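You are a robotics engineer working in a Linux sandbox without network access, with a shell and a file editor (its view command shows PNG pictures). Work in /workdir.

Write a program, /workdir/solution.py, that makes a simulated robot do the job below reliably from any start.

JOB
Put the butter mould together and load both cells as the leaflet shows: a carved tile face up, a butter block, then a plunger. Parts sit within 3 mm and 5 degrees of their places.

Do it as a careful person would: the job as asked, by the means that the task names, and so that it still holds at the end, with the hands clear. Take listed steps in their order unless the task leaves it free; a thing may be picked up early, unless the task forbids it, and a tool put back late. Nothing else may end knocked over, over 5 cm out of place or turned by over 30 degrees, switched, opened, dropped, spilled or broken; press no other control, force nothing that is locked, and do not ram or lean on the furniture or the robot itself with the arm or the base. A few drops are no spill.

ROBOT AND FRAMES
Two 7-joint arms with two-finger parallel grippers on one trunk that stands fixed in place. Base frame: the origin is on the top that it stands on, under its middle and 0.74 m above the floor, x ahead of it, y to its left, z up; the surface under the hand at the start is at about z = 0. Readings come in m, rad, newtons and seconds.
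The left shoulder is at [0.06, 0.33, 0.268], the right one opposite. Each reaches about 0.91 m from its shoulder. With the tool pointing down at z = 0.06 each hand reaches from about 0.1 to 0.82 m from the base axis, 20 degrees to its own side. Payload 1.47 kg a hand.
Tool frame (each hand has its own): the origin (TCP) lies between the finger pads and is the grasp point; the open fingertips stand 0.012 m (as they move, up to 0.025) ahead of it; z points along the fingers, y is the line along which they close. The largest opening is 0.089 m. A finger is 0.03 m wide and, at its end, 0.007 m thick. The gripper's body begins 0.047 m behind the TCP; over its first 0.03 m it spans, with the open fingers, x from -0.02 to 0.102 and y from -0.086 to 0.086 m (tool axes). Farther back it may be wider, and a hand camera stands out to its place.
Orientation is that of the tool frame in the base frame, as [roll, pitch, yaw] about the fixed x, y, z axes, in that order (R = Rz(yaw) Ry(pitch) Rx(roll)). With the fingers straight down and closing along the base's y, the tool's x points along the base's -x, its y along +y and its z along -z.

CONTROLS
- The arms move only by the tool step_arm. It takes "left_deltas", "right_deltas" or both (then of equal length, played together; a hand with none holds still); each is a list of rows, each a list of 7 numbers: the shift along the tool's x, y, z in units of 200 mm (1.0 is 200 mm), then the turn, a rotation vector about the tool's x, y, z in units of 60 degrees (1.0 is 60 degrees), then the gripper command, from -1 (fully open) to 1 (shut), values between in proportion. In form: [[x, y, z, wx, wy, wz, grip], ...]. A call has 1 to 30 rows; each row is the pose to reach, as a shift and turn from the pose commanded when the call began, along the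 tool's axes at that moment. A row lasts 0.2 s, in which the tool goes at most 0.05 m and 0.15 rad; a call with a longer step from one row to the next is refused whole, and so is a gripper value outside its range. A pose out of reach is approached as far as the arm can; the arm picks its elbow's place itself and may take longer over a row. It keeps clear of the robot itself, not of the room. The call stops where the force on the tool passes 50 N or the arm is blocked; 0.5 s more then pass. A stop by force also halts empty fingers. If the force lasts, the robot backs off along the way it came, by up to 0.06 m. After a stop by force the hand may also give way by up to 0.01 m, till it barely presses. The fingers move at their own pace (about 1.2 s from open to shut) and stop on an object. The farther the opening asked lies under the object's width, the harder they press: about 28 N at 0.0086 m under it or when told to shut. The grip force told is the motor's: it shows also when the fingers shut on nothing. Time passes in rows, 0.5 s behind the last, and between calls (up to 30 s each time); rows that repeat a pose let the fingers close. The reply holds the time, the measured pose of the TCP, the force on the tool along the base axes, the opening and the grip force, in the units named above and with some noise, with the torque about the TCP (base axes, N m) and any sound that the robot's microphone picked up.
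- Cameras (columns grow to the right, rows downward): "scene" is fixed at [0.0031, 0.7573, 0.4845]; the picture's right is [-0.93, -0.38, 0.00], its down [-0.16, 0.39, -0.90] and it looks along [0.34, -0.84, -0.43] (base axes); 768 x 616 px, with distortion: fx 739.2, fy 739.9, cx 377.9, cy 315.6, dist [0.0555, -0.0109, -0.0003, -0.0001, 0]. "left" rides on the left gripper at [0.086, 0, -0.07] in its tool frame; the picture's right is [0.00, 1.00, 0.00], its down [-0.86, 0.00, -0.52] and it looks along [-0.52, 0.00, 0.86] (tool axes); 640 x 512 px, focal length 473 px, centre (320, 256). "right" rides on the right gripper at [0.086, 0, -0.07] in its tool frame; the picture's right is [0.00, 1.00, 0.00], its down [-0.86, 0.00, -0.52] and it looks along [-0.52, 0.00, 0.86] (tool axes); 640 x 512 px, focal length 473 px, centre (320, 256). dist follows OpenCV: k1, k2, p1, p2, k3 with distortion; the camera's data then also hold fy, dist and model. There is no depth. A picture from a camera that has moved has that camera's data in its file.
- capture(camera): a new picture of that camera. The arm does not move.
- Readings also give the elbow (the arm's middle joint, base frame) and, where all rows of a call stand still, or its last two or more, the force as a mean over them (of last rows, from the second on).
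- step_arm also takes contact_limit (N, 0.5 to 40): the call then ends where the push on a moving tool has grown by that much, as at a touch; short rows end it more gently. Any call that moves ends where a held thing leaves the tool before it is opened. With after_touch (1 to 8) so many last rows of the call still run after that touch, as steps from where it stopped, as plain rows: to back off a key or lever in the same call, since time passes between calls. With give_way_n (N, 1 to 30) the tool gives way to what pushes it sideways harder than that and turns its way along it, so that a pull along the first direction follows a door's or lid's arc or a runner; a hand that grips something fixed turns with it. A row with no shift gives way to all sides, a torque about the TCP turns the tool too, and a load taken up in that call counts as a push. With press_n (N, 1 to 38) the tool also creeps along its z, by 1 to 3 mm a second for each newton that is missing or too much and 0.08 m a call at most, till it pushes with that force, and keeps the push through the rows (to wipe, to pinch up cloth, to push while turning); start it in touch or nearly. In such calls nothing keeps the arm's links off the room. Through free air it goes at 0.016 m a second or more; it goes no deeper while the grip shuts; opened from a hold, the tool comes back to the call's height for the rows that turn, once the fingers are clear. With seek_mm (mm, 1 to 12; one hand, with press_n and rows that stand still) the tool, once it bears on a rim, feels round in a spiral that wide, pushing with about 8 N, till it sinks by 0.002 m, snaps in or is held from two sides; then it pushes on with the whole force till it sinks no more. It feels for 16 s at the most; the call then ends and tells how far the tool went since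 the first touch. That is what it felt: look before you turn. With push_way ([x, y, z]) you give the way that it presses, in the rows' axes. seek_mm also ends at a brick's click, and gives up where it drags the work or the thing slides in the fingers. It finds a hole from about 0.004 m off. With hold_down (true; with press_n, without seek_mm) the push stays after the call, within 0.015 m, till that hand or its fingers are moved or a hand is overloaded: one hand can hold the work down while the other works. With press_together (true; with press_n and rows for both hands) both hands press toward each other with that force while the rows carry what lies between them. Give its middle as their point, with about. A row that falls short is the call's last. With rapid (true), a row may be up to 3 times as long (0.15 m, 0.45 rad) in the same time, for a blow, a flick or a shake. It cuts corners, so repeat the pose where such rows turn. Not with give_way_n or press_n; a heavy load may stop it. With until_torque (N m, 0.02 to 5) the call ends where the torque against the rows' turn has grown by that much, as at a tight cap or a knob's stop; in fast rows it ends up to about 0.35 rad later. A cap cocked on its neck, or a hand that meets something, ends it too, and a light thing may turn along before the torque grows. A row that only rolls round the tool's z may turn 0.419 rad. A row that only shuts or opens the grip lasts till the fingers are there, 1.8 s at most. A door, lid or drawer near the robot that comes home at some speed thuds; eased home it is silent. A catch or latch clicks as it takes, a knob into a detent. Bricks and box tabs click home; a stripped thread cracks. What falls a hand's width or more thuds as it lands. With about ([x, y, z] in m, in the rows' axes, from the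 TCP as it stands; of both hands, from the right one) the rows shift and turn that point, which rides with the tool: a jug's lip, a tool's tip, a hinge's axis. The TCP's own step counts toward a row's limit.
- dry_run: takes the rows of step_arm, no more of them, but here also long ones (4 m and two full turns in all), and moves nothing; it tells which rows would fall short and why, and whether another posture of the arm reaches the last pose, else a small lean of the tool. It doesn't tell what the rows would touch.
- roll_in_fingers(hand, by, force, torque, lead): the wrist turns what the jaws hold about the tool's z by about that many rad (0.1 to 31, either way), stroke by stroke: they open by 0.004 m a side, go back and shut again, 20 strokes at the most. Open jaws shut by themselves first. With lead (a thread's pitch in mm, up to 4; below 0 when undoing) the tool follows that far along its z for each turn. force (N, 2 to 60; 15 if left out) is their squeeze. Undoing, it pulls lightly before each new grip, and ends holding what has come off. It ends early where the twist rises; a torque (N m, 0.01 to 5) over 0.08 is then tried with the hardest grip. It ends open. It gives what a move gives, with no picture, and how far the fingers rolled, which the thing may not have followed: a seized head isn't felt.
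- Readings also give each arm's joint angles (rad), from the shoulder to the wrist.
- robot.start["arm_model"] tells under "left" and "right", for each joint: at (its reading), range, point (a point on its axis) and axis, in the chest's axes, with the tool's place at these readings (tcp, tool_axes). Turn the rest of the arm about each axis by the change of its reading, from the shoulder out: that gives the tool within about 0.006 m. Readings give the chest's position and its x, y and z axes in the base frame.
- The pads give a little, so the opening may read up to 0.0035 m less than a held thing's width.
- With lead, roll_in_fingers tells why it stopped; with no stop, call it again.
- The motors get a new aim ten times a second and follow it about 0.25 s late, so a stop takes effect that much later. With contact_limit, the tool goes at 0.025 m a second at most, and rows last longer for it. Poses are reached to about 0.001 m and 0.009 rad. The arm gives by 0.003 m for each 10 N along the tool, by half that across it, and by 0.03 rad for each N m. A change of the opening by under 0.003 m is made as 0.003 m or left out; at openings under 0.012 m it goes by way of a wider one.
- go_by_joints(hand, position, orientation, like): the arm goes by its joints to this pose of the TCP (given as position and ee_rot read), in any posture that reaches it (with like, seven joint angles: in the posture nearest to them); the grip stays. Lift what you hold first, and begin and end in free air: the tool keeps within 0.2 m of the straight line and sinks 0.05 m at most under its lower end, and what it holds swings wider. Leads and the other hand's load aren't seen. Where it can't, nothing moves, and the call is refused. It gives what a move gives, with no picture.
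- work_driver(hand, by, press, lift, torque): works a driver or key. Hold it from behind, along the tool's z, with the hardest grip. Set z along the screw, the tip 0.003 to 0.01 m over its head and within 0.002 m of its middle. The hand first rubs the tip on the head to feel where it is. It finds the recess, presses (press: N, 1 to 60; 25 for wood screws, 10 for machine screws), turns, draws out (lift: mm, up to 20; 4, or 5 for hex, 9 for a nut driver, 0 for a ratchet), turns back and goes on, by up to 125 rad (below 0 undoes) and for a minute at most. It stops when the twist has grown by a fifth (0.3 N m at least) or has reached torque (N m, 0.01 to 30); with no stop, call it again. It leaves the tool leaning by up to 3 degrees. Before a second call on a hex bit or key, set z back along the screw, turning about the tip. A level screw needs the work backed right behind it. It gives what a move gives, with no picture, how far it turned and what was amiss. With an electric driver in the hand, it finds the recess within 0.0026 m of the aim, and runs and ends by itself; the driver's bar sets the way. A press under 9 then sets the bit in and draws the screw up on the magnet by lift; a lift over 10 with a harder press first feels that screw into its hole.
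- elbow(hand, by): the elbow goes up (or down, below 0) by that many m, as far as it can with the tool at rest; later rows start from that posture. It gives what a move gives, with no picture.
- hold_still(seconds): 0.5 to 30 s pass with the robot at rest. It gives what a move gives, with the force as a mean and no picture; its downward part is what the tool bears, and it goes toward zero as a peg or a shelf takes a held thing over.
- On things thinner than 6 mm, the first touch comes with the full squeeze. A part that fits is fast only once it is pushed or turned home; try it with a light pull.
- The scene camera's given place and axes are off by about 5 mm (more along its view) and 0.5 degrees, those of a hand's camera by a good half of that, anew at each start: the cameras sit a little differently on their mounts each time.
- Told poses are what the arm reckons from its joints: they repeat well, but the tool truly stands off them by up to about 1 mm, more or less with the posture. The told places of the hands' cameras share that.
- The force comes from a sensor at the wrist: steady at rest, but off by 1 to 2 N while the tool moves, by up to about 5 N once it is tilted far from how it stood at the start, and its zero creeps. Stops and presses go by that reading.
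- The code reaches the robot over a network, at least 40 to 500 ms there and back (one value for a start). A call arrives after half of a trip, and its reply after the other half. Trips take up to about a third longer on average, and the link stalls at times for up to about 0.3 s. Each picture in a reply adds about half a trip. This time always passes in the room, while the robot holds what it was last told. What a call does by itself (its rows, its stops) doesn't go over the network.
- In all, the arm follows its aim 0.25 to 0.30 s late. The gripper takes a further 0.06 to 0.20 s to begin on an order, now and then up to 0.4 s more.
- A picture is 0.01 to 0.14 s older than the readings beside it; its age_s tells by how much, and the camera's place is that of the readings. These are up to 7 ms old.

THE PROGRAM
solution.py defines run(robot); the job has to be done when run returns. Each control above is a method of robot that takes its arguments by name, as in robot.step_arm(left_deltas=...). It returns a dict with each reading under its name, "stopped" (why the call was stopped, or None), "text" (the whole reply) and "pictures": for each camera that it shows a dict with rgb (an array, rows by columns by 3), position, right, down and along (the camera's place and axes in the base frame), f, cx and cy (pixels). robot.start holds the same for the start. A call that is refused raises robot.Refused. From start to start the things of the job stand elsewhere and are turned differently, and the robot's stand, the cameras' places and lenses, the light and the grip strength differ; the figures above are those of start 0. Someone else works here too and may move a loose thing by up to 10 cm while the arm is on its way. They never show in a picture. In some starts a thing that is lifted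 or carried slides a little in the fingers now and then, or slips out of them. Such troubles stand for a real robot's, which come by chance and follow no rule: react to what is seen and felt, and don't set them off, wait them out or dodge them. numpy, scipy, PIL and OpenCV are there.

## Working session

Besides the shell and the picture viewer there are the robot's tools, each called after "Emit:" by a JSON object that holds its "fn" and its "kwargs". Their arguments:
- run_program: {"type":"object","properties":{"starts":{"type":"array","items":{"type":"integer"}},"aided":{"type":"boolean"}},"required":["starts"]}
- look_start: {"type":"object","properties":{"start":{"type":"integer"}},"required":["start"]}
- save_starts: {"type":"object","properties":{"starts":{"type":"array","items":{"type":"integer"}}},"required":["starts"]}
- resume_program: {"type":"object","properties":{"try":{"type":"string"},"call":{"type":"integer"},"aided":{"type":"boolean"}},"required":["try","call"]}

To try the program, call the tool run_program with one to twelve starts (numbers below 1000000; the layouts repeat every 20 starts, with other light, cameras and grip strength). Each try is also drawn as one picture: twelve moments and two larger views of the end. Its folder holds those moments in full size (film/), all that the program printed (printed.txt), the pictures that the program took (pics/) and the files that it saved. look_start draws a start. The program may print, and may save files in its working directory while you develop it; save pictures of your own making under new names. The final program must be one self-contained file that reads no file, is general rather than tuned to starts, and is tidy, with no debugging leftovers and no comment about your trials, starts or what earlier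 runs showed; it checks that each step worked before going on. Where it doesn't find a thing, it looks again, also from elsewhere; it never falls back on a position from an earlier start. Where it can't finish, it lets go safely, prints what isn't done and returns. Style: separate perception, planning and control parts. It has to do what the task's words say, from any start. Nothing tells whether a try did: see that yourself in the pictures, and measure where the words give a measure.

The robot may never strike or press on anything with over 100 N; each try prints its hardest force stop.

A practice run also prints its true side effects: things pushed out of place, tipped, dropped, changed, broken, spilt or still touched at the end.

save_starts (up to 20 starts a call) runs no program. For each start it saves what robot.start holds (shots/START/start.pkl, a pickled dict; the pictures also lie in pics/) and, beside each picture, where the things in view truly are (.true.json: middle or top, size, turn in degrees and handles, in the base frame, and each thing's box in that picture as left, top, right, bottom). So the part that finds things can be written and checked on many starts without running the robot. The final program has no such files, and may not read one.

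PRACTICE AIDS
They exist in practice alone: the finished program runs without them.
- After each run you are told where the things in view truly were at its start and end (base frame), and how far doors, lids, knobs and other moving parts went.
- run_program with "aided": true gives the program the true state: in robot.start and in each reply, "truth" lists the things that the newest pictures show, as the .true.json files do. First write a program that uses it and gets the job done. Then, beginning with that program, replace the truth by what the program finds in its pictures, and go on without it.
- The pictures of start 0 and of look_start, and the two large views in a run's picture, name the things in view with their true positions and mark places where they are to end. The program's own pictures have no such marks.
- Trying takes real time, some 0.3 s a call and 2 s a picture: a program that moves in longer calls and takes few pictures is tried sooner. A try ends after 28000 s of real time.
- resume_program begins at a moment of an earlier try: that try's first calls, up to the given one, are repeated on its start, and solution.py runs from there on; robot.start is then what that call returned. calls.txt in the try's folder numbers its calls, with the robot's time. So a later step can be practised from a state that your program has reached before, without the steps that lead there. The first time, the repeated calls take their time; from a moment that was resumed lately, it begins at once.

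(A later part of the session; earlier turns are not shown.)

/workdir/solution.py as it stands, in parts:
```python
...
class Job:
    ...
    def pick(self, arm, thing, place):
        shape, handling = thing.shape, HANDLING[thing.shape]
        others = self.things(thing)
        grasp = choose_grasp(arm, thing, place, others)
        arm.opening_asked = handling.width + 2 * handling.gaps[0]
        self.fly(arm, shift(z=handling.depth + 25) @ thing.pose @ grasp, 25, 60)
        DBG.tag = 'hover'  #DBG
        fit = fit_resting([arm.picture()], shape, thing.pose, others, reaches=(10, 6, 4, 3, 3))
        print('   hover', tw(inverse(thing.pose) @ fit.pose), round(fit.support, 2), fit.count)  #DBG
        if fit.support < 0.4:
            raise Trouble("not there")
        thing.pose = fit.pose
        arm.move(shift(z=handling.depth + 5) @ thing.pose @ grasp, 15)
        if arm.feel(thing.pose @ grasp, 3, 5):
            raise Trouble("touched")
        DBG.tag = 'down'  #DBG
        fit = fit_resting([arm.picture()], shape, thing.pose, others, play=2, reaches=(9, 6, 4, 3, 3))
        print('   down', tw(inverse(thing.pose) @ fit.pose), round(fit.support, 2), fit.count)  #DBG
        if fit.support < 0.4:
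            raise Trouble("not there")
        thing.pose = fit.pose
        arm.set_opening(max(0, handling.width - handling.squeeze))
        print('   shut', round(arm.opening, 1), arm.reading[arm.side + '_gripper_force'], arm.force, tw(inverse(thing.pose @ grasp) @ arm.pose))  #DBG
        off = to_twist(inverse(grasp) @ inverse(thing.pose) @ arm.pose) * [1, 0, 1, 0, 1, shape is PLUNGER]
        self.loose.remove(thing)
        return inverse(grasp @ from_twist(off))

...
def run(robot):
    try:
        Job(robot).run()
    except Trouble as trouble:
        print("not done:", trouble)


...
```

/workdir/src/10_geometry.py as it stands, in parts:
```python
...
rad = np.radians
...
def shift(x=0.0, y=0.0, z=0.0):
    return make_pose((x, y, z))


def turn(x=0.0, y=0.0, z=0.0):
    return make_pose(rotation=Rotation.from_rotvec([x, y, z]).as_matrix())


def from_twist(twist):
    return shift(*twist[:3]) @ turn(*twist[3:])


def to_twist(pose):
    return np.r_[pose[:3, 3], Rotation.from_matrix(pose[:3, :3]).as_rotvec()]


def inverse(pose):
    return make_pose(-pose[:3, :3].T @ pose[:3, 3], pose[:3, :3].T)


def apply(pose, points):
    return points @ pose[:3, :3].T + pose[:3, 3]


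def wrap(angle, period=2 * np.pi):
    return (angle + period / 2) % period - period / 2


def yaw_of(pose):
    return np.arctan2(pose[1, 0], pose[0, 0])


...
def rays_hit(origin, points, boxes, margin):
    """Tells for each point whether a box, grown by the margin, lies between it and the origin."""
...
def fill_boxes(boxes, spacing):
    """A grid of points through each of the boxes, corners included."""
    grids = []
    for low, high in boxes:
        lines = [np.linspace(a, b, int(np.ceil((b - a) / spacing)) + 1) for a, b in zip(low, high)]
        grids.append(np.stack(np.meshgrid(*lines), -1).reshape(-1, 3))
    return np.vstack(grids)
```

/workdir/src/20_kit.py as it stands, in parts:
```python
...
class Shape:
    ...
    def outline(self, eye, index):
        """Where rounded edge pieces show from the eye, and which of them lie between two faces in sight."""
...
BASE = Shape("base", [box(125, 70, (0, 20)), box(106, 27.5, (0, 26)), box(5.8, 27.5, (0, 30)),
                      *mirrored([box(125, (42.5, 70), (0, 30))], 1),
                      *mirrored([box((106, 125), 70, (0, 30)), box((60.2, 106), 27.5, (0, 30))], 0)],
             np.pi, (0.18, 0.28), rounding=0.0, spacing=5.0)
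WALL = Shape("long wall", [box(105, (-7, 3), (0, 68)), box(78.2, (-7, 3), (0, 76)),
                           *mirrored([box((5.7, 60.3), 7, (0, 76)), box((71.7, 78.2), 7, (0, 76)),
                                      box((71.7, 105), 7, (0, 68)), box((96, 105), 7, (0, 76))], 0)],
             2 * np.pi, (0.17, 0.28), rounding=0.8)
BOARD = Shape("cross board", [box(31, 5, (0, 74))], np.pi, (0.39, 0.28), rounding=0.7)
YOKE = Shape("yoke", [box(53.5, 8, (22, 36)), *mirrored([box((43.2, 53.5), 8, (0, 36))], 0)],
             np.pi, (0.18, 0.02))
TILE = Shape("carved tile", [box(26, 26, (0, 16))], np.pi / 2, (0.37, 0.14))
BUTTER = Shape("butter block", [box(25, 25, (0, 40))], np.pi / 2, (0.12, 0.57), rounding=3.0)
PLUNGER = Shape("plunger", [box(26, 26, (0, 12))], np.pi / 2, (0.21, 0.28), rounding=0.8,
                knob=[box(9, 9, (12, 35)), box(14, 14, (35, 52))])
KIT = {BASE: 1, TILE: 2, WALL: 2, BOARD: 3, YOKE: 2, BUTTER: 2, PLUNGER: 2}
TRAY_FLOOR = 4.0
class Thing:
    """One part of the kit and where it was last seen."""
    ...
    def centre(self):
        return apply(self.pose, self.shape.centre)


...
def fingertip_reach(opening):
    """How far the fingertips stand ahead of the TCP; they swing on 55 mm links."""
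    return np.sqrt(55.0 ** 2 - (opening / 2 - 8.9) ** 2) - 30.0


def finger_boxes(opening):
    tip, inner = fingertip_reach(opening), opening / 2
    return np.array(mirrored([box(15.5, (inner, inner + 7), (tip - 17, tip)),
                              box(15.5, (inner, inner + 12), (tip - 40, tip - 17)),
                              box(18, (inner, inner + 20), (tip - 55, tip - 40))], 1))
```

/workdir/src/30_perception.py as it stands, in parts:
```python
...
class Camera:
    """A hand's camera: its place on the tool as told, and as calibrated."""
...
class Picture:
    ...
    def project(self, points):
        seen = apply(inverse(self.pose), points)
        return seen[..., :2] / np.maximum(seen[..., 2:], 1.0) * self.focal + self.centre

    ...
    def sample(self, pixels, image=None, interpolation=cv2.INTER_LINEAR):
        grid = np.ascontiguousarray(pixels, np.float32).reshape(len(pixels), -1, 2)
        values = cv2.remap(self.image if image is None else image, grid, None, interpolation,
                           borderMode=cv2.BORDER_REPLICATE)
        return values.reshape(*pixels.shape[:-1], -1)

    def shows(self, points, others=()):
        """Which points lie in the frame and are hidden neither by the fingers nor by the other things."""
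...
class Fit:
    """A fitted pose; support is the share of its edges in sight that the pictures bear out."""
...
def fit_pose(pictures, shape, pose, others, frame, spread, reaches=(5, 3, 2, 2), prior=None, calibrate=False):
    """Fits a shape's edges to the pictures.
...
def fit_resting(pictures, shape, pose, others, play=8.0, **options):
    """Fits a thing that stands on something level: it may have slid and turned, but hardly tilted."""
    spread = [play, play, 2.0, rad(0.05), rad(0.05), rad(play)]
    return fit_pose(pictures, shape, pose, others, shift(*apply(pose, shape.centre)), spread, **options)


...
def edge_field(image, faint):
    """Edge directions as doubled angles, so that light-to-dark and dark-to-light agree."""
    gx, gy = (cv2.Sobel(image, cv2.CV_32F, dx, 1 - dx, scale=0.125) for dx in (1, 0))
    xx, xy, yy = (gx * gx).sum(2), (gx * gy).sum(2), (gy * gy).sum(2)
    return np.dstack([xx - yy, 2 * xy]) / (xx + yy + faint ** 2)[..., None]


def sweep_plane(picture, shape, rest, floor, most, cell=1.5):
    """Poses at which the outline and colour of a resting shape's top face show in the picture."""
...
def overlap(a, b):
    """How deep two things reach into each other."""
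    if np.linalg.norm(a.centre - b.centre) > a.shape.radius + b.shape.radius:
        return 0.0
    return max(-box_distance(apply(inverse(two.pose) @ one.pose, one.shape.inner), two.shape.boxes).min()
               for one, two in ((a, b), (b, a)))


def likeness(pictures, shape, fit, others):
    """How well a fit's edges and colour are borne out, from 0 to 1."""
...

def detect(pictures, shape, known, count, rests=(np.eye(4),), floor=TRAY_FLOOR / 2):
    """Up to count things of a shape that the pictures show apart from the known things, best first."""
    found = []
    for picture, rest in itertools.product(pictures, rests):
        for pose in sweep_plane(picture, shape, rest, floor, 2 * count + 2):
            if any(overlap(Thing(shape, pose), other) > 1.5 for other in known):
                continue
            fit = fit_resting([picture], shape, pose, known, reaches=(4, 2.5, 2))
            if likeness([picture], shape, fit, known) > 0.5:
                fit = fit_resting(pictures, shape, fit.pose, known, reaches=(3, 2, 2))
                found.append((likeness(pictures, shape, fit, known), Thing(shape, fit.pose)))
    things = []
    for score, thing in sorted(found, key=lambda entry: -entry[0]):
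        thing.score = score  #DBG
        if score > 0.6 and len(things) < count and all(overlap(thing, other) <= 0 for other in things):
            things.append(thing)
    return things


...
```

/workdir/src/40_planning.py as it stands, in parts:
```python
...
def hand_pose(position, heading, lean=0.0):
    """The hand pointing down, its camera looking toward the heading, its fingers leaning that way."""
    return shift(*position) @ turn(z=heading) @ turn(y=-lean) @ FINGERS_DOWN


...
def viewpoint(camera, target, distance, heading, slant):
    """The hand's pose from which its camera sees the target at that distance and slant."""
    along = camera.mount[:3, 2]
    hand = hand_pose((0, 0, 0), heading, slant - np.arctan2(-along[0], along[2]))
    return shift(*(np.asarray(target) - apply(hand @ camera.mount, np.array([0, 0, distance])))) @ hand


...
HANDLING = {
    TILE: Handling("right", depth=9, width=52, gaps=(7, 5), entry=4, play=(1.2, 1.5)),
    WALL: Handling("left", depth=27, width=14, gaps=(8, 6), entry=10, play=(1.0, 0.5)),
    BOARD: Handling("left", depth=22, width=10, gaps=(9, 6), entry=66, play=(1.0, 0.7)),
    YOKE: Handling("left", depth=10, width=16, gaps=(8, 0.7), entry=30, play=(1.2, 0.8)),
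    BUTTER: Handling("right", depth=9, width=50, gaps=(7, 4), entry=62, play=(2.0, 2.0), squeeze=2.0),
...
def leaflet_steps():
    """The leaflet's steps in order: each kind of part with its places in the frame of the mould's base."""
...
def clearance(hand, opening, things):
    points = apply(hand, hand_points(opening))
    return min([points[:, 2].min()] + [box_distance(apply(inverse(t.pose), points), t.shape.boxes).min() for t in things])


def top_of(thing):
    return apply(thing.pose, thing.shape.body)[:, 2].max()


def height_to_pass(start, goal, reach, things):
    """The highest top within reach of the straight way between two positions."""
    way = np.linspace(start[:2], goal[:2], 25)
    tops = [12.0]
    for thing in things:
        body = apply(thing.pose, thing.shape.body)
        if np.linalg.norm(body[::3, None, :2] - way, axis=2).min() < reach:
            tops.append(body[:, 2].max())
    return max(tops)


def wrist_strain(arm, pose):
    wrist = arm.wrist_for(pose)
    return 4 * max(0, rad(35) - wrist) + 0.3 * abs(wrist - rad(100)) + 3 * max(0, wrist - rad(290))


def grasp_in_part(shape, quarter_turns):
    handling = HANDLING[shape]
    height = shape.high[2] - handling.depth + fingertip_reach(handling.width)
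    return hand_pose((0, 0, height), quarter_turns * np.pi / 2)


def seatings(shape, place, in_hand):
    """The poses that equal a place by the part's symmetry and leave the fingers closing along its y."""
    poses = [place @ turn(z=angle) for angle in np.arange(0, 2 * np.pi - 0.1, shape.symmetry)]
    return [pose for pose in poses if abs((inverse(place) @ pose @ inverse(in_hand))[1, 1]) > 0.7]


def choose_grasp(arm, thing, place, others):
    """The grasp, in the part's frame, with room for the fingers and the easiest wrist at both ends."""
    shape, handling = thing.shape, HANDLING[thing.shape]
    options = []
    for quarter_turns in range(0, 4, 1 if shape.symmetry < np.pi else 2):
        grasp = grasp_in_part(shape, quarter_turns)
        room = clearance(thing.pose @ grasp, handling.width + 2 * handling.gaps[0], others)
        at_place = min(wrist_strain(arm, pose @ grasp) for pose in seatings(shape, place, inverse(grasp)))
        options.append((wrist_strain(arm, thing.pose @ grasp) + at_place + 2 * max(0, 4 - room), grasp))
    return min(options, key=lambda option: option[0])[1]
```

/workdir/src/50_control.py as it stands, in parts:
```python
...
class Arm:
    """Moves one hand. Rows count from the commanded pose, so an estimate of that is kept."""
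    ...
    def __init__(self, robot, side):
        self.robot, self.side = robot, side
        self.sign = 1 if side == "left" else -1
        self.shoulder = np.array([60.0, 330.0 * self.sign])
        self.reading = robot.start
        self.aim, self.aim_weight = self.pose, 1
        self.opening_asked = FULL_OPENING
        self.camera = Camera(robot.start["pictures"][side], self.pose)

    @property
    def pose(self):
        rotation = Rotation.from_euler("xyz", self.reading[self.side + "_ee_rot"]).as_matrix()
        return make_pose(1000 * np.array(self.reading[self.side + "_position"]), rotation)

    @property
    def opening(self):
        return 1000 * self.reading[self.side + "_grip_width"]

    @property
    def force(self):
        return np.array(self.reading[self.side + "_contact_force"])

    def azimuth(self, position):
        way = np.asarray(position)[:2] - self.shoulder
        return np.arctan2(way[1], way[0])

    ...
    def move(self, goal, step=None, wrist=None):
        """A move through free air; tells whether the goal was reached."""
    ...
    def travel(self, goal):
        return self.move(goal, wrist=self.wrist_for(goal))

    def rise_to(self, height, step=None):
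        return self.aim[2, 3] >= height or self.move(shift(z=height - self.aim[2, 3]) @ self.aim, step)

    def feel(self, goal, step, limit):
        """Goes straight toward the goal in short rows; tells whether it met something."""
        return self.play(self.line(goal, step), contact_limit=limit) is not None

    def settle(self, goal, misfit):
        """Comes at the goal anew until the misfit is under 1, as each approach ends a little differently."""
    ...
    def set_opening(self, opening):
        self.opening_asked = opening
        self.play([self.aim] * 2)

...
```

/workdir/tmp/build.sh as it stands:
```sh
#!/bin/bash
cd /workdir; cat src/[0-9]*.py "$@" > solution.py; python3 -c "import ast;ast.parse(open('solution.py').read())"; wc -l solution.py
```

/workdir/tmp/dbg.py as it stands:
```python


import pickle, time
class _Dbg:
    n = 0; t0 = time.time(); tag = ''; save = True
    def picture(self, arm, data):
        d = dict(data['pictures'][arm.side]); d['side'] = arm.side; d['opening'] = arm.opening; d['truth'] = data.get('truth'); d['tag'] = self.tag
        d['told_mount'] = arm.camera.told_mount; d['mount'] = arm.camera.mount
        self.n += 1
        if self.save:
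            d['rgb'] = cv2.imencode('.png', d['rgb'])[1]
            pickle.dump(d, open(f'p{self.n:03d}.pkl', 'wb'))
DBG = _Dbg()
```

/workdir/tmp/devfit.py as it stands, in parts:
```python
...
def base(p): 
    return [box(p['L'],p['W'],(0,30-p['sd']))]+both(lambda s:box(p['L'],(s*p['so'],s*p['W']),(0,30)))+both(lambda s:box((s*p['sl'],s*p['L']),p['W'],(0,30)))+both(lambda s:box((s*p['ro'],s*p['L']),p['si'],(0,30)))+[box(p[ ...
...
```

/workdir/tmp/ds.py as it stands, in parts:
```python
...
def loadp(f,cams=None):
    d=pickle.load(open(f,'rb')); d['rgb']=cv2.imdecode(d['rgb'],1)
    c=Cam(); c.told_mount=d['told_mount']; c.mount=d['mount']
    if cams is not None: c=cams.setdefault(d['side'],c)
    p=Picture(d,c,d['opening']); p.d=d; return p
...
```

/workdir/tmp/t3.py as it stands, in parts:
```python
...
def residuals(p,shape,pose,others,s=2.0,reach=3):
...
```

View /workdir/tmp/m1.png

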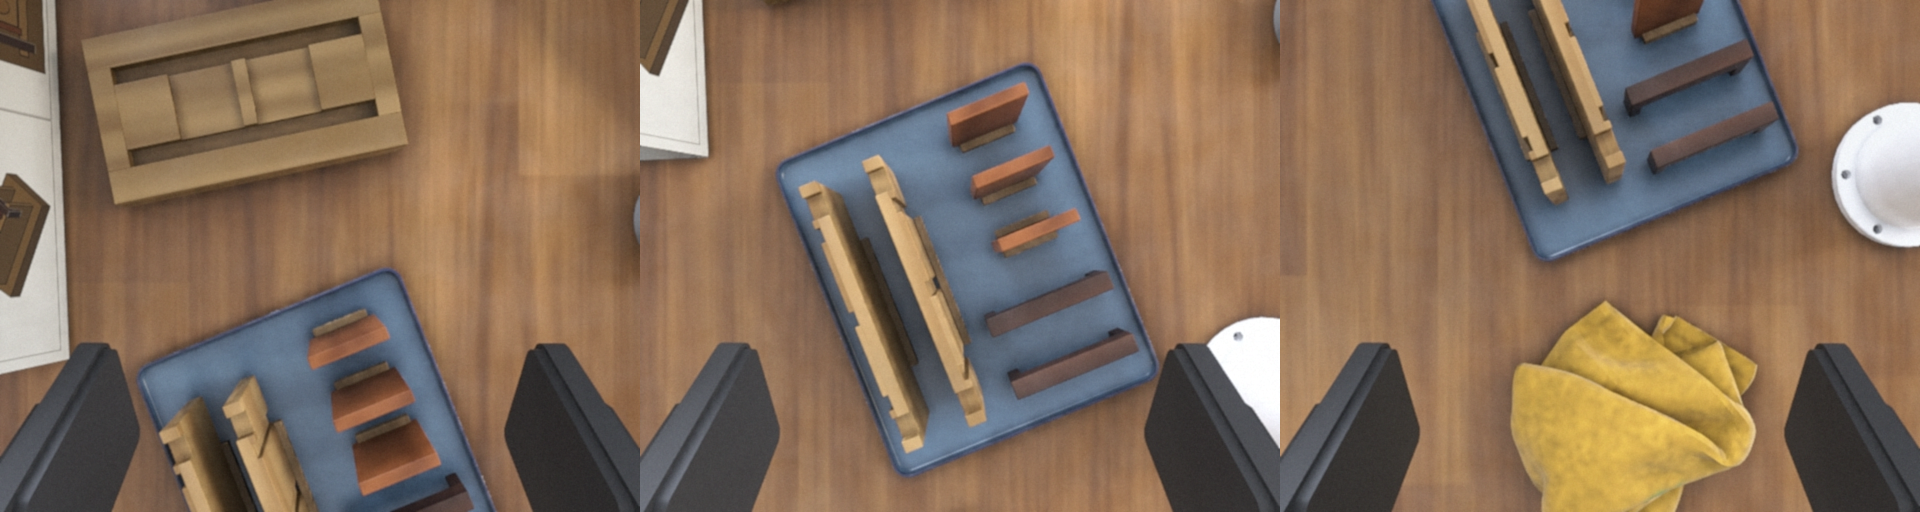

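```bash
cd /workdir; cat > tmp/t4.py <<'E'
__name__='x'
exec(open('/workdir/tmp/t3.py').read())
R='/workdir/runs/010_start0/'
cams={}
ps=[loadp(R+f'p{n:03d}.pkl',cams) for n in (2,3,4)]
cams['left'].mount=cams['left'].told_mount@from_twist(np.array([-0.88,-0.17,4.16,rad(-.24),rad(-.01),rad(-.04)]))
p=ps[1]; ims=[]
for pose in (shift(401,255,2)@turn(z=rad(-69)),shift(402.3,255.6,3.6)@turn(z=rad(-68))):
    f=fit_resting([p],WALL,pose,[],reaches=(4,2.5,2))
    print(f.pose[:3,3],np.degrees(yaw_of(f.pose)),f.support,f.count)
    ims.append(residuals(p,WALL,f.pose,[],4,2)[650:1850,550:1250])
ims.append(cv2.resize(p.d['rgb'],None,fx=4,fy=4,interpolation=cv2.INTER_CUBIC)[650:1850,550:1250])
Image.fromarray(np.hstack(ims)).save('/workdir/tmp/m1.png')
E
python3 tmp/t4.py
```

```text
[401.47 255.22   3.77] -69.13851887426256 0.4687685966491699 173
[403.09 255.86   3.66] -68.07602210559394 0.9364162087440491 173
```

View /workdir/tmp/m1.png

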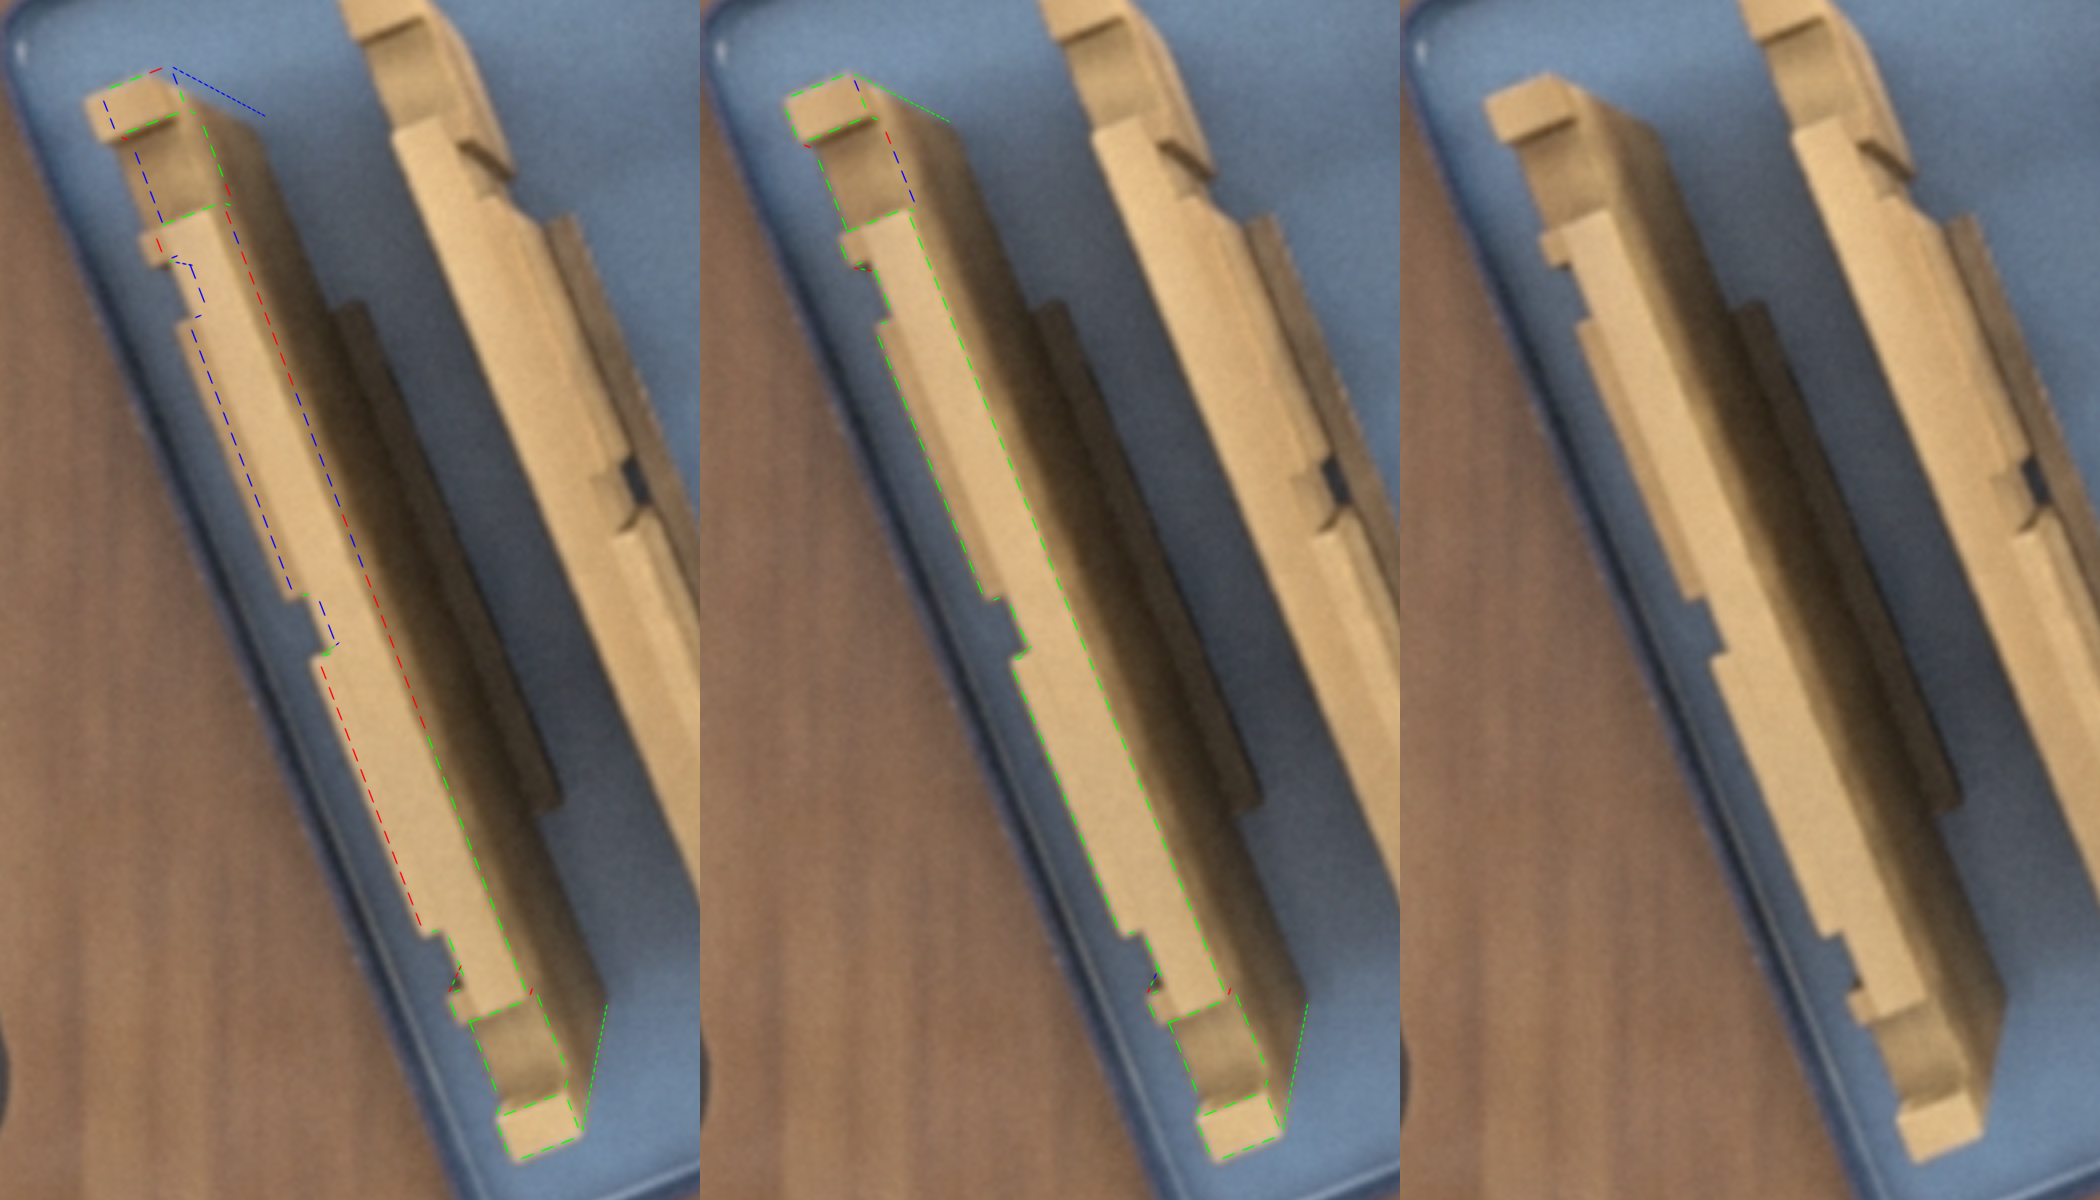

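```bash
cd /workdir; python3 - <<'E'
s=open('src/30_perception.py').read()
i=s.index('def detect(')
s=s[:i]+'''def candidates(pictures, shape, known, count, rest=np.eye(4), floor=TRAY_FLOOR / 2):
    """Things of a shape that one camera's pictures may show apart from the known things, with their likeness."""
    found = []
    for picture in pictures:
        for pose in sweep_plane(picture, shape, rest, floor, 2 * count + 2):
            if any(overlap(Thing(shape, pose), other) > 1.5 for other in known):
                continue
            fit = fit_resting([picture], shape, pose, known, reaches=(7, 5, 3, 2))
            if likeness([picture], shape, fit, known) > 0.5:
                fit = fit_resting(pictures, shape, fit.pose, known, reaches=(3, 2, 2))
                found.append((likeness(pictures, shape, fit, known), Thing(shape, fit.pose)))
    return found


def detect(pictures, wanted, known):
    """The likeliest things in the pictures, at most as many of each shape as wanted, no two in one spot."""
    found = []
    for camera in {picture.camera for picture in pictures}:
        own = [picture for picture in pictures if picture.camera is camera]
        for shape, count in wanted.items():
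            found += candidates(own, shape, known, count) if count > 0 else []
    things = []
    for score, thing in sorted(found, key=lambda entry: -entry[0]):
        thing.score = score  #DBG
        room_for_more = sum(other.shape is thing.shape for other in things) < wanted[thing.shape]
        if score > 0.62 and room_for_more and all(overlap(thing, other) <= 0 for other in things):
            things.append(thing)
    return things


def calibrate(pictures):
    """Finds a camera's true mount from pictures of the base; gives the base's pose, or None."""
    camera = pictures[0].camera
    camera.mount = camera.told_mount
    rows, places = [], []
    for picture in pictures:
        for thing in detect([picture], {BASE: 1}, []):
            rows.append(np.c_[np.eye(3)[:, :2], -picture.pose[:3, :3]])
            places.append(thing.pose[:3, 3])
            yaw = yaw_of(thing.pose)
    if len(rows) < 3:
        return None
    solution = np.linalg.lstsq(np.vstack(rows), np.concatenate(places), rcond=None)[0]
    camera.mount = camera.mount @ shift(*solution[2:])
    pose = shift(*solution[:2]) @ turn(z=yaw)
    spread = [5, 5, 0.3, rad(0.03), rad(0.03), rad(3)]
    fit = fit_pose(pictures, BASE, pose, [], pose, spread, (6, 4, 3, 2, 2, 2), calibrate=True)
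    print('calibrated', tw(inverse(camera.told_mount) @ camera.mount), round(fit.support, 2), fit.pose[:3, 3].round(1))  #DBG
    if fit.support < 0.85:
        camera.mount = camera.told_mount
        return None
    return fit.pose


def edge_scores(picture, shape, poses, blur):
    """A quick measure, for many poses close to the first, of how well a shape's edges lie on the picture's."""
    field = cv2.GaussianBlur(edge_field(picture.image, 3.0), (0, 0), blur)
    eye = apply(inverse(poses[0]), picture.pose[:3, 3])
    index = np.flatnonzero(~rays_hit(eye, shape.points, shape.boxes, -0.05))
    points, _ = shape.outline(eye, index)
    shared = np.bincount(shape.edge_of[index])[shape.edge_of[index]]
    scores = []
    for pose in poses:
        pixels = picture.project(apply(pose, points))
        along = (picture.project(apply(pose, points + shape.spans[index])) - pixels) @ [1, 1j]
        values = picture.sample(pixels, field) @ [1, 1j]
        weights = picture.shows(apply(pose, points)) / np.sqrt(shared)
        scores.append(-(values * np.exp(-2j * np.angle(along))).real @ weights / (weights.sum() + 3))
    return np.array(scores)


def fit_held(picture, shape, in_hand, others):
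    """Where a held part is in the tool's frame. The pads let it slide and turn only in their own plane."""
    pads = picture.tool @ shift(z=fingertip_reach(picture.opening) - 8)
    pose = picture.tool @ in_hand
    roll, yaw = (rad(1), rad(3)) if shape is PLUNGER else (rad(0.15), rad(0.5))
    best = fit_pose([picture], shape, pose, others, pads, [0.7, 0.7, 0.5, roll, rad(0.2), yaw], (9, 6, 4, 3, 3))
    print('   held firm', tw(inverse(pads) @ best.pose @ inverse(pose) @ pads), round(best.support, 2), best.count)  #DBG
    slides = itertools.product(np.arange(-12, 13, 2), np.arange(-6, 21, 2), rad(np.arange(-21, 22, 3)))
    poses = [best.pose] + [pads @ shift(x, 0, z) @ turn(y=pitch) @ inverse(pads) @ best.pose for x, z, pitch in slides]
    likeliest = np.argsort(-edge_scores(picture, shape, poses, 3.0))[:8]
    spread = [8, 0.7, 8, roll, rad(8), yaw]
    slid = max((fit_pose([picture], shape, poses[k], others, pads, spread, (9, 6, 4, 3, 3)) for k in [0, *likeliest]),
               key=lambda fit: fit.support)
    print('   held slid', tw(inverse(pads) @ slid.pose @ inverse(pose) @ pads), round(slid.support, 2), slid.count)  #DBG
    if slid.support > best.support + 0.12:
        best = slid
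    return Fit(inverse(picture.tool) @ best.pose, best.support, best.count)


class Scene:
    """What is known of the kit: the base, the parts seated in it and the loose ones."""

    def __init__(self):
        self.base, self.seated, self.loose = None, [], []

    def things(self, *without):
        return [t for t in [self.base, *self.seated, *self.loose] if t is not None and t not in without]

    def unseated(self):
        return {shape: count - sum(t.shape is shape for t in self.seated)
                for shape, count in KIT.items() if shape is not BASE}

    def move_base(self, pose):
        """Moves the base with all that is in it; of its two like ends, each keeps its name."""
        if abs(wrap(yaw_of(pose) - yaw_of(self.base.pose))) > np.pi / 2:
            pose = pose @ turn(z=np.pi)
        change = pose @ inverse(self.base.pose)
        for thing in [self.base, *self.seated]:
            thing.pose = change @ thing.pose

    def track_base(self, picture, extra=()):
        """Corrects the mould's pose by a picture; tells whether the picture shows it about there."""
        fit = fit_resting([picture], BASE, self.base.pose, [*self.seated, *extra], play=3, reaches=(8, 5, 3, 2, 2))
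        print('   base', tw(inverse(self.base.pose) @ fit.pose), round(fit.support, 2), fit.count)  #DBG
        if fit.support > 0.6:
            self.move_base(fit.pose)
        return fit.support > 0.6

    def track_walls(self, picture, extra=()):
        """Corrects where the seated walls stand within the play of their slots."""
        for wall in [t for t in self.seated if t.shape is WALL]:
            spread = [0.7, 0.5, 0.3, rad(0.7), rad(0.1), rad(0.3)]
            fit = fit_pose([picture], WALL, wall.pose, [*self.things(wall), *extra], wall.pose, spread, (5, 3, 2, 2))
            print('   wall', tw(inverse(self.base.pose) @ fit.pose), round(fit.support, 2), fit.count)  #DBG
            if fit.support > 0.5:
                wall.pose = fit.pose

    def find_base(self, pictures):
        """Looks for the mould all over the pictures, allowing for what the seated parts hide."""
        fits = []
        for picture in pictures:
            for pose in sweep_plane(picture, BASE, np.eye(4), 0.0, 6):
                hiding = [Thing(t.shape, pose @ inverse(self.base.pose) @ t.pose) for t in self.seated]
                fit = fit_resting([picture], BASE, pose, hiding, reaches=(7, 5, 3, 2))
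                fits.append((likeness([picture], BASE, fit, hiding), fit.pose))
        score, pose = max(fits, key=lambda entry: entry[0], default=(0, None))
        print('find base', round(score, 2))  #DBG
        if score > 0.62:
            self.base = self.base or Thing(BASE, pose)
            self.move_base(pose)
        return score > 0.62

    def find_loose(self, pictures):
        """Renews the list of loose parts where the pictures reach."""
        wanted = self.unseated()
        found = detect(pictures, wanted, [self.base, *self.seated])
        for thing in self.loose:
            in_sight = any(picture.shows(apply(thing.pose, thing.shape.inner)).mean() > 0.8 for picture in pictures)
            spare = sum(other.shape is thing.shape for other in found) < wanted[thing.shape]
            if spare and not in_sight and all(overlap(thing, other) <= 0 for other in found):
                found.append(thing)
        self.loose = found
        print('loose', [(t.shape.name[-4:], t.pose[:3, 3].round().astype(int).tolist(), round(float(getattr(t, 'score', 0)), 2)) for t in found])  #DBG
'''
open('src/30_perception.py','w').write(s)
E
cat >> tmp/dbg.py <<'E'


def tw(pose):
    return (to_twist(pose) * [1, 1, 1, 57.3, 57.3, 57.3]).round(2)


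np.set_printoptions(suppress=True, linewidth=200)
E
cat >> tmp/ds.py <<'E'
def tw(pose):
    return (to_twist(pose) * [1, 1, 1, 57.3, 57.3, 57.3]).round(2)
E
cat > tmp/t5.py <<'E'
exec(open('/workdir/tmp/ds.py').read())
R='/workdir/runs/009_start0/'
for n,s in ((17,TILE),(21,TILE),(25,WALL),(26,WALL)):
    p=loadp(R+f'p{n:03d}.pkl'); print(p.d['tag'])
    t0=time.time()
    for q in ((0,2) if s is WALL else (0,)):
        f=fit_held(p,s,inverse(grasp_in_part(s,q)),[])
    print(time.time()-t0)
    if s is WALL: q=max((0,2),key=lambda q:fit_pose([p],s,p.tool@inverse(grasp_in_part(s,q)),[],p.tool,[1,1,1,.01,.01,.01],(9,6,4,3)).support)
    print('perturbed')
    f=fit_held(p,s,shift(3,0,-5)@turn(y=rad(5))@inverse(grasp_in_part(s,q)),[]); print(tw(f.pose@grasp_in_part(s,q)))
E
python3 tmp/t5.py
```

```text
over
   held firm [ 0.19 -0.01 -0.18  0.    0.02 -0.16] 0.79 53
   held slid [ 0.23 -0.06 -0.33  0.01  0.26 -0.03] 0.77 53
0.6033945083618164
perturbed
   held firm [-0.9   1.4   0.25 -0.01  0.04  0.12] 0.58 63
   held slid [-4.43  0.09  4.39 -0.03 -4.71 -0.3 ] 0.75 54
[ 0.14  0.06 -0.29 -0.02  0.29 -0.3 ]
over
   held firm [ 0.37  0.14 -0.4   0.01  0.01 -0.48] 0.74 54
   held slid [ 0.46  0.2  -0.59  0.02  0.25 -0.78] 0.73 54
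0.5829923152923584
perturbed
   held firm [-0.84 -1.26  0.04  0.    0.02 -0.33] 0.46 63
   held slid [-4.9  -0.3   4.75  0.02 -5.89 -0.25] 0.79 54
[ 0.05 -0.31  0.16  0.03 -0.89 -0.25]
over
   held firm [-0.48 -0.01  0.14  0.02 -0.06 -0.13] 0.96 53
   held slid [-0.73 -0.02  0.03  0.07 -0.76 -0.12] 0.98 54
   held firm [-0.52 -0.14  0.1   0.   -0.01 -0.01] 0.58 53
   held slid [-17.59  -0.2    1.76   0.     1.57   0.01] 0.63 47
1.2930881977081299
perturbed
   held firm [-0.72 -0.27 -0.07 -0.01  0.04 -0.34] 0.21 50
   held slid [-5.71 -0.02  4.61  0.08 -5.79 -0.13] 1.0 54
[-0.51  0.    0.03  0.09 -0.79 -0.12]
over
   held firm [-0.51 -0.13  0.18  0.05 -0.07 -0.12] 0.98 53
   held slid [-0.71 -0.14  0.05  0.07 -0.7  -0.09] 1.0 54
   held firm [-0.55 -0.22  0.08 -0.   -0.01 -0.03] 0.56 53
   held slid [-15.92  -0.01   3.69   0.03   4.85  -0.38] 0.61 46
1.3665587902069092
perturbed
   held firm [-0.7  -0.39 -0.1  -0.01  0.04 -0.3 ] 0.17 49
   held slid [-5.68 -0.12  4.65  0.04 -5.7  -0.1 ] 1.0 54
[-0.51 -0.11  0.06  0.04 -0.7  -0.1 ]
```

```bash
cd /workdir; python3 - <<'E'
def sub(f,a,b):
    s=open(f).read(); assert s.count(a)==1,(f,a,s.count(a)); open(f,'w').write(s.replace(a,b))
f='src/40_planning.py'
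s=open(f).read()
i=s.index('def height_to_pass'); j=s.index('def wrist_strain')
s=s[:i]+s[j:]
i=s.index('def choose_grasp')
s=s[:i]+'''def choose_grasp(arm, thing, place, others):
    """The grasp, in the part's frame, with room for the fingers and the easiest wrist at both ends."""
    shape, handling = thing.shape, HANDLING[thing.shape]
    options = []
    for quarter_turns in range(0, 4, 1 if shape.symmetry < np.pi else 2):
        grasp = grasp_in_part(shape, quarter_turns)
        hand = thing.pose @ grasp
        room = clearance(hand, handling.width + 2 * handling.gaps[0], others)
        at_place = min(wrist_strain(arm, pose @ grasp) for pose in seatings(shape, place, inverse(grasp)))
        blocked = sum(abs(hand[:3, 1] @ tried[:3, 1]) > 0.9 and np.linalg.norm(hand[:2, 3] - tried[:2, 3]) < 15
                      for tried in arm.blocked)
        options.append((wrist_strain(arm, hand) + at_place + 2 * max(0, 4 - room) + 10 * blocked, grasp))
    return min(options, key=lambda option: option[0])[1]


def seat_for(scene, shape, place):
    """Where a part has to go: boards and yokes follow the walls, which have play in their slots."""
    if shape not in (BOARD, YOKE):
        return scene.base.pose @ place
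    walls = [inverse(scene.base.pose) @ t.pose for t in scene.seated if t.shape is WALL]
    low, high = sorted((apply(wall, np.array([place[0, 3] * np.sign(wall[0, 0]), 0, 76])) for wall in walls),
                       key=lambda end: end[1])
    middle, way = (low + high) / 2, high - low
    return scene.base.pose @ shift(middle[0], middle[1], place[2, 3]) @ turn(z=np.arctan2(way[1], way[0]))


def misplacement(shape, pose, place):
    """Distance of a part's middle from its place, and its least turn against it."""
    errors = [inverse(place @ turn(z=angle)) @ pose for angle in np.arange(0, 2 * np.pi - 0.1, shape.symmetry)]
    return (np.linalg.norm(apply(pose, shape.centre) - apply(place, shape.centre)),
            min(np.linalg.norm(to_twist(error)[3:]) for error in errors))
'''
open(f,'w').write(s)
sub('src/50_control.py','''        self.camera = Camera(robot.start["pictures"][side], self.pose)
''','''        self.camera = Camera(robot.start["pictures"][side], self.pose)
        self.blocked = []
''')
sub('src/50_control.py','''    def azimuth(''','''    @property
    def gripping(self):
        return self.reading[self.side + "_gripper_force"] > 3 and self.opening > self.opening_asked + 0.5

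    def azimuth(''')
E
cat > src/60_job.py <<'E'


# ------------------------------------------------------------------- the job

class Trouble(Exception):
    """A step did not work; spot is where to look again."""

    def __init__(self, text, spot=None):
        super().__init__(text)
        self.spot = spot


class Load:
    """A part in a hand: its pose in the tool's frame, and the pose from which it was taken."""

    def __init__(self, arm, shape, in_hand, origin):
        self.arm, self.shape, self.in_hand, self.origin = arm, shape, in_hand, origin

    @property
    def thing(self):
        return Thing(self.shape, self.arm.pose @ self.in_hand)

    @property
    def hang(self):
        return apply(self.in_hand, self.shape.body)[:, 2].max()


class Job:
    def __init__(self, robot):
        self.arms = {side: Arm(robot, side) for side in ("left", "right")}
        self.scene = Scene()
        self.working = None
        self.load = None

    # Getting about

    def park(self, arm):
        arm.rise_to(230)
        arm.travel(hand_pose((300, 420 * arm.sign, 290), rad(70) * arm.sign))

    def take_turn(self, arm):
        if self.working not in (None, arm):
            self.park(self.working)
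        self.working = arm

    def arm_for(self, shape, position):
        arm = self.arms[HANDLING[shape].side]
        if np.linalg.norm(position[:2] - arm.shoulder) > 700:
            arm = min(self.arms.values(), key=lambda other: np.linalg.norm(position[:2] - other.shoulder))
        return arm

    def fly(self, arm, goal):
        """Up, over everything and carefully down to the goal; tells whether it got there untouched."""
        hang = self.load.hang if self.load else 25
        height = max(top_of(thing) for thing in self.scene.things()) + hang + 15
        above = shift(z=max(0, height - goal[2, 3])) @ goal
        if not (arm.rise_to(height, 20) and arm.travel(above)):
            return False
        return above[2, 3] - goal[2, 3] < 0.1 or not arm.feel(goal, 5, 6)

    # Looking

    def view(self, arm, spot, distance=430, heading=None):
        spot = np.array([min(spot[0], 480), spot[1], 0])
        if heading is None:
            heading = arm.azimuth(spot) + arm.sign * rad(110)
        arm.rise_to(210)
        arm.travel(viewpoint(arm.camera, spot, distance, heading, 0))
        DBG.tag = 'view'  #DBG
        return arm.picture()

    def overview(self, columns=(330,)):
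        pictures = []
        for arm, rows in ((self.arms["left"], (400, 210, 30)), (self.arms["right"], (-500, -320, -130))):
            self.take_turn(arm)
            pictures += [self.view(arm, (x, y), heading=arm.sign * rad(90)) for x in columns for y in rows]
        return pictures

    def calibrate(self, arm):
        self.take_turn(arm)
        for _ in range(3):
            spot = self.scene.base.pose[:3, 3] + [0, 0, 240]
            pictures = []
            for wrist in rad([230, 140, 50]):
                arm.travel(hand_pose(spot, arm.azimuth(spot) + arm.sign * wrist))
                pictures.append(arm.picture())
            pictures.append(self.view(arm, spot, 335))
            pose = calibrate(pictures)
            if pose is not None:
                return self.scene.move_base(pose)
            self.find_mould(arm)
        raise Trouble("the %s camera does not show the mould's base well enough" % arm.side)

    def survey(self):
        pictures = self.overview()
        if not self.scene.find_base(pictures) and not self.scene.find_base(self.overview((220, 440))):
            raise Trouble("the mould's base is not to be found")
        self.calibrate(self.arms["right"])
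        self.calibrate(self.arms["left"])
        self.scene.find_loose(pictures)

    def find_mould(self, arm):
        for aside in ([0, 0], [60, 80], [-60, -80]):
            if self.scene.find_base([self.view(arm, self.scene.base.centre[:2] + aside, 460)]):
                return
        raise Trouble("the mould is not to be found")

    def find_part(self, shape, spot):
        """The nearest loose part of a shape, after a new look around the spot if one is given."""
        if spot is not None:
            arm = self.arm_for(shape, spot)
            self.take_turn(arm)
            self.scene.find_loose([self.view(arm, spot, 400)])
        for columns in ((330,), (220, 440), None):
            things = [thing for thing in self.scene.loose if thing.shape is shape]
            if things:
                return min(things, key=lambda thing: np.linalg.norm(thing.centre - self.scene.base.centre))
            if columns:
                self.scene.find_loose(self.overview(columns))
        raise Trouble("no %s is to be found" % shape.name)

    # Picking

    def confirm(self, arm, thing, play, least):
        """Corrects a loose part's pose from close by; gives how far it was off."""
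        picture, others = arm.picture(), self.scene.things(thing)
        starts = [thing.pose, thing.pose @ turn(z=np.pi)] if thing.shape is WALL else [thing.pose]
        fits = [fit_resting([picture], thing.shape, pose, others, play, reaches=(12, 8, 5, 3, 3)) for pose in starts]
        fit = max(fits, key=lambda fit: fit.support)
        print('  ', DBG.tag, tw(inverse(thing.pose) @ fit.pose), [round(f.support, 2) for f in fits], fit.count)  #DBG
        if likeness([picture], thing.shape, fit, others) < least:
            raise Trouble("the %s is not where it was seen" % thing.shape.name, thing.centre)
        off = np.linalg.norm(fit.pose[:2, 3] - thing.pose[:2, 3])
        thing.pose = fit.pose
        return off

    def pick(self, arm, thing, place):
        shape, handling = thing.shape, HANDLING[thing.shape]
        grasp = choose_grasp(arm, thing, place, self.scene.things(thing))
        hand = thing.pose @ grasp
        arm.opening_asked = handling.width + 2 * handling.gaps[0]
        if not self.fly(arm, shift(z=handling.depth + 25) @ hand):
            raise Trouble("the way to the %s is not free" % shape.name, thing.centre)
        DBG.tag = 'hover'  #DBG
        self.confirm(arm, thing, 8, 0.55)
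        grasp = min((grasp, turn(z=np.pi) @ grasp), key=lambda g: -(thing.pose @ g)[:3, 0] @ hand[:3, 0])
        hand = thing.pose @ grasp
        arm.move(shift(z=handling.depth + 22) @ hand)
        if arm.feel(hand, 4, 5):
            if arm.pose[2, 3] - hand[2, 3] > 1:
                arm.blocked.append(hand)
                raise Trouble("the fingers met something beside the %s" % shape.name, thing.centre)
            arm.move(shift(z=2.5) @ arm.aim)
        DBG.tag = 'down'  #DBG
        if self.confirm(arm, thing, 2, 0.45) > 3:
            raise Trouble("the %s has moved" % shape.name, thing.centre)
        arm.set_opening(max(0, handling.width - handling.squeeze))
        print('   shut', round(arm.opening, 1), arm.reading[arm.side + '_gripper_force'], arm.force, tw(inverse(thing.pose @ grasp) @ arm.pose))  #DBG
        if not arm.gripping or abs(arm.opening - handling.width) > 4:
            self.let_go(arm, handling.width + 2 * handling.gaps[0])
            raise Trouble("the fingers did not close on the %s" % shape.name, thing.centre)
        off = to_twist(inverse(grasp) @ inverse(thing.pose) @ arm.pose) * [1, 0, 1, 0, 1, shape is PLUNGER]
        self.scene.loose.remove(thing)
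        self.load = Load(arm, shape, inverse(grasp @ from_twist(off)), thing.pose)
        arm.move(shift(z=14) @ arm.aim, 5)
        self.check_load()

    def check_load(self):
        load = self.load
        if not load.arm.gripping or abs(load.arm.opening - HANDLING[load.shape].width) > 4:
            self.load = None
            print('LOST', load.shape.name, load.thing.pose[:3, 3].round(), load.arm.opening, load.arm.reading['clock'])  #DBG
            DBG.lost(load)  #DBG
            raise Trouble("the %s slipped out of the fingers" % load.shape.name, load.thing.centre)

    def look_at_load(self):
        """Measures the held part's pose in the hand; gives the picture."""
        load = self.load
        self.check_load()
        DBG.tag = 'over'  #DBG
        picture = load.arm.picture()
        fit = fit_held(picture, load.shape, load.in_hand, self.scene.things())
        if fit.support > 0.45:
            load.in_hand = fit.pose
        return picture

    def let_go(self, arm, opening):
        self.load = None
        arm.set_opening(opening)
        arm.move(shift(z=15) @ arm.aim, 4)
        arm.move(shift(z=40) @ arm.aim, 15)

    def put_back(self):
        """Sets the held part down where it was taken from."""
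        load = self.load
        handling, goal = HANDLING[load.shape], load.origin @ inverse(load.in_hand)
        if self.fly(load.arm, shift(z=20) @ goal):
            load.arm.feel(shift(z=-6) @ goal, 2, 4)
        self.scene.loose.append(load.thing)
        self.let_go(load.arm, handling.width + 2 * handling.gaps[0])

    # Fitting

    def bring_over(self, place):
        """Carries the load to just above its place; gives the part's seat as seen from there."""
        load, scene = self.load, self.scene
        arm, shape = load.arm, load.shape
        for _ in range(3):
            seat = min(seatings(shape, place, load.in_hand),
                       key=lambda pose: wrist_strain(arm, scene.base.pose @ pose @ inverse(load.in_hand)))
            goal = shift(z=HANDLING[shape].entry + 12) @ scene.base.pose @ seat @ inverse(load.in_hand)
            near = np.linalg.norm((inverse(goal) @ arm.pose)[:2, 3]) < 15
            arrived = arm.move(goal, 10) if near else self.fly(arm, goal)
            picture = self.look_at_load()
            if scene.track_base(picture, [load.thing]):
                if shape in (BOARD, YOKE):
                    scene.track_walls(picture, [load.thing])
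                if arrived:
                    return seat_for(scene, shape, place) @ inverse(place) @ seat
            else:
                break
        raise Trouble("the mould is not where it was seen")

    def lower_into(self, seat):
        """Lines the load up and lowers it by touch; tells whether it went in."""
        load = self.load
        arm, shape, handling = load.arm, load.shape, HANDLING[load.shape]
        goal = seat @ inverse(load.in_hand)
        foot = shape.body[shape.body[:, 2] < 0.1]

        def misfit(tool):
            misses = apply(inverse(seat) @ tool @ load.in_hand, foot) - foot
            return (np.abs(misses[:, :2]) / (0.55 * handling.play)).max()

        arm.settle(shift(z=handling.entry + 3) @ goal, misfit)
        self.check_load()
        goal = shift(z=goal[2, 3] - arm.pose[2, 3]) @ arm.pose
        touched = arm.feel(shift(z=handling.entry - 4) @ goal, 1, 3)
        if not touched and shape is BUTTER:
            fingertips = apply(goal, fill_boxes(finger_boxes(handling.width), 50))[:, 2].min()
            arm.feel(shift(z=97.5 - fingertips) @ goal, 3, 3)
            print('   down to', tw(inverse(seat) @ load.thing.pose), arm.force)  #DBG
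            return (inverse(seat) @ load.thing.pose)[2, 3] < handling.entry - 15
        if not touched and handling.entry > 10:
            touched = arm.feel(shift(z=4) @ goal, 4, 6)
        if not touched:
            touched = arm.feel(shift(z=-4) @ goal, 1, 4)
        print('   down to', tw(inverse(seat) @ load.thing.pose), touched, arm.force, arm.reading[arm.side + '_moment'])  #DBG
        return (inverse(seat) @ load.thing.pose)[2, 3] < 1.5

    def put(self, place):
        """Fits the load into its place and lets go of it; gives the part as it should now sit."""
        arm, shape = self.load.arm, self.load.shape
        handling = HANDLING[shape]
        for _ in range(6):
            seat = self.bring_over(place)
            if self.lower_into(seat):
                self.let_go(arm, handling.width + 2 * handling.gaps[1])
                return Thing(shape, seat)
            self.check_load()
        raise Trouble("the %s does not go in" % shape.name)

    def inspect(self, arm, thing, place):
        """Checks that a part just let go of sits in its place."""
        scene = self.scene
        DBG.tag = 'check'  #DBG
        picture = arm.picture()
        scene.seated.append(thing)
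        scene.track_base(picture)
        spread = [2, 2, 2, rad(2), rad(2), rad(3)]
        fit = fit_pose([picture], thing.shape, thing.pose, scene.things(thing), thing.pose, spread, (8, 5, 3, 2, 2))
        distance, angle = misplacement(thing.shape, fit.pose, scene.base.pose @ place)
        print('   check', tw(inverse(thing.pose) @ fit.pose), round(fit.support, 2), fit.count, round(distance, 1), round(np.degrees(angle), 1))  #DBG

    def fit_part(self, shape, place):
        spot = None
        for _ in range(8):
            thing = self.find_part(shape, spot)
            arm = self.arm_for(shape, thing.centre)
            self.take_turn(arm)
            print(shape.name, 'at', arm.reading['clock'], 'picture', DBG.n)  #DBG
            try:
                self.pick(arm, thing, self.scene.base.pose @ place)
                return self.inspect(arm, self.put(place), place)
            except Trouble as trouble:
                print("Trying again:", trouble)
                if self.load:
                    self.put_back()
                spot = trouble.spot
                if spot is None:
                    self.find_mould(arm)
        raise Trouble("the %s could not be fitted" % shape.name)

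    def run(self):
        self.survey()
        for shape, places in leaflet_steps():
            for place in places:
                self.fit_part(shape, place)
        self.view(self.working, self.scene.base.centre)
        self.park(self.working)


def run(robot):
    try:
        Job(robot).run()
    except Trouble as trouble:
        print("not done:", trouble)
E
python3 - <<'E'
f='/workdir/tmp/dbg.py'
s=open(f).read()
s=s.replace("DBG = _Dbg()","""    def lost(self, load):
        self.tag = 'lost'; load.arm.picture()
DBG = _Dbg()""")
open(f,'w').write(s)
E
tmp/build.sh tmp/dbg.py
```

```text
1163 solution.py
```

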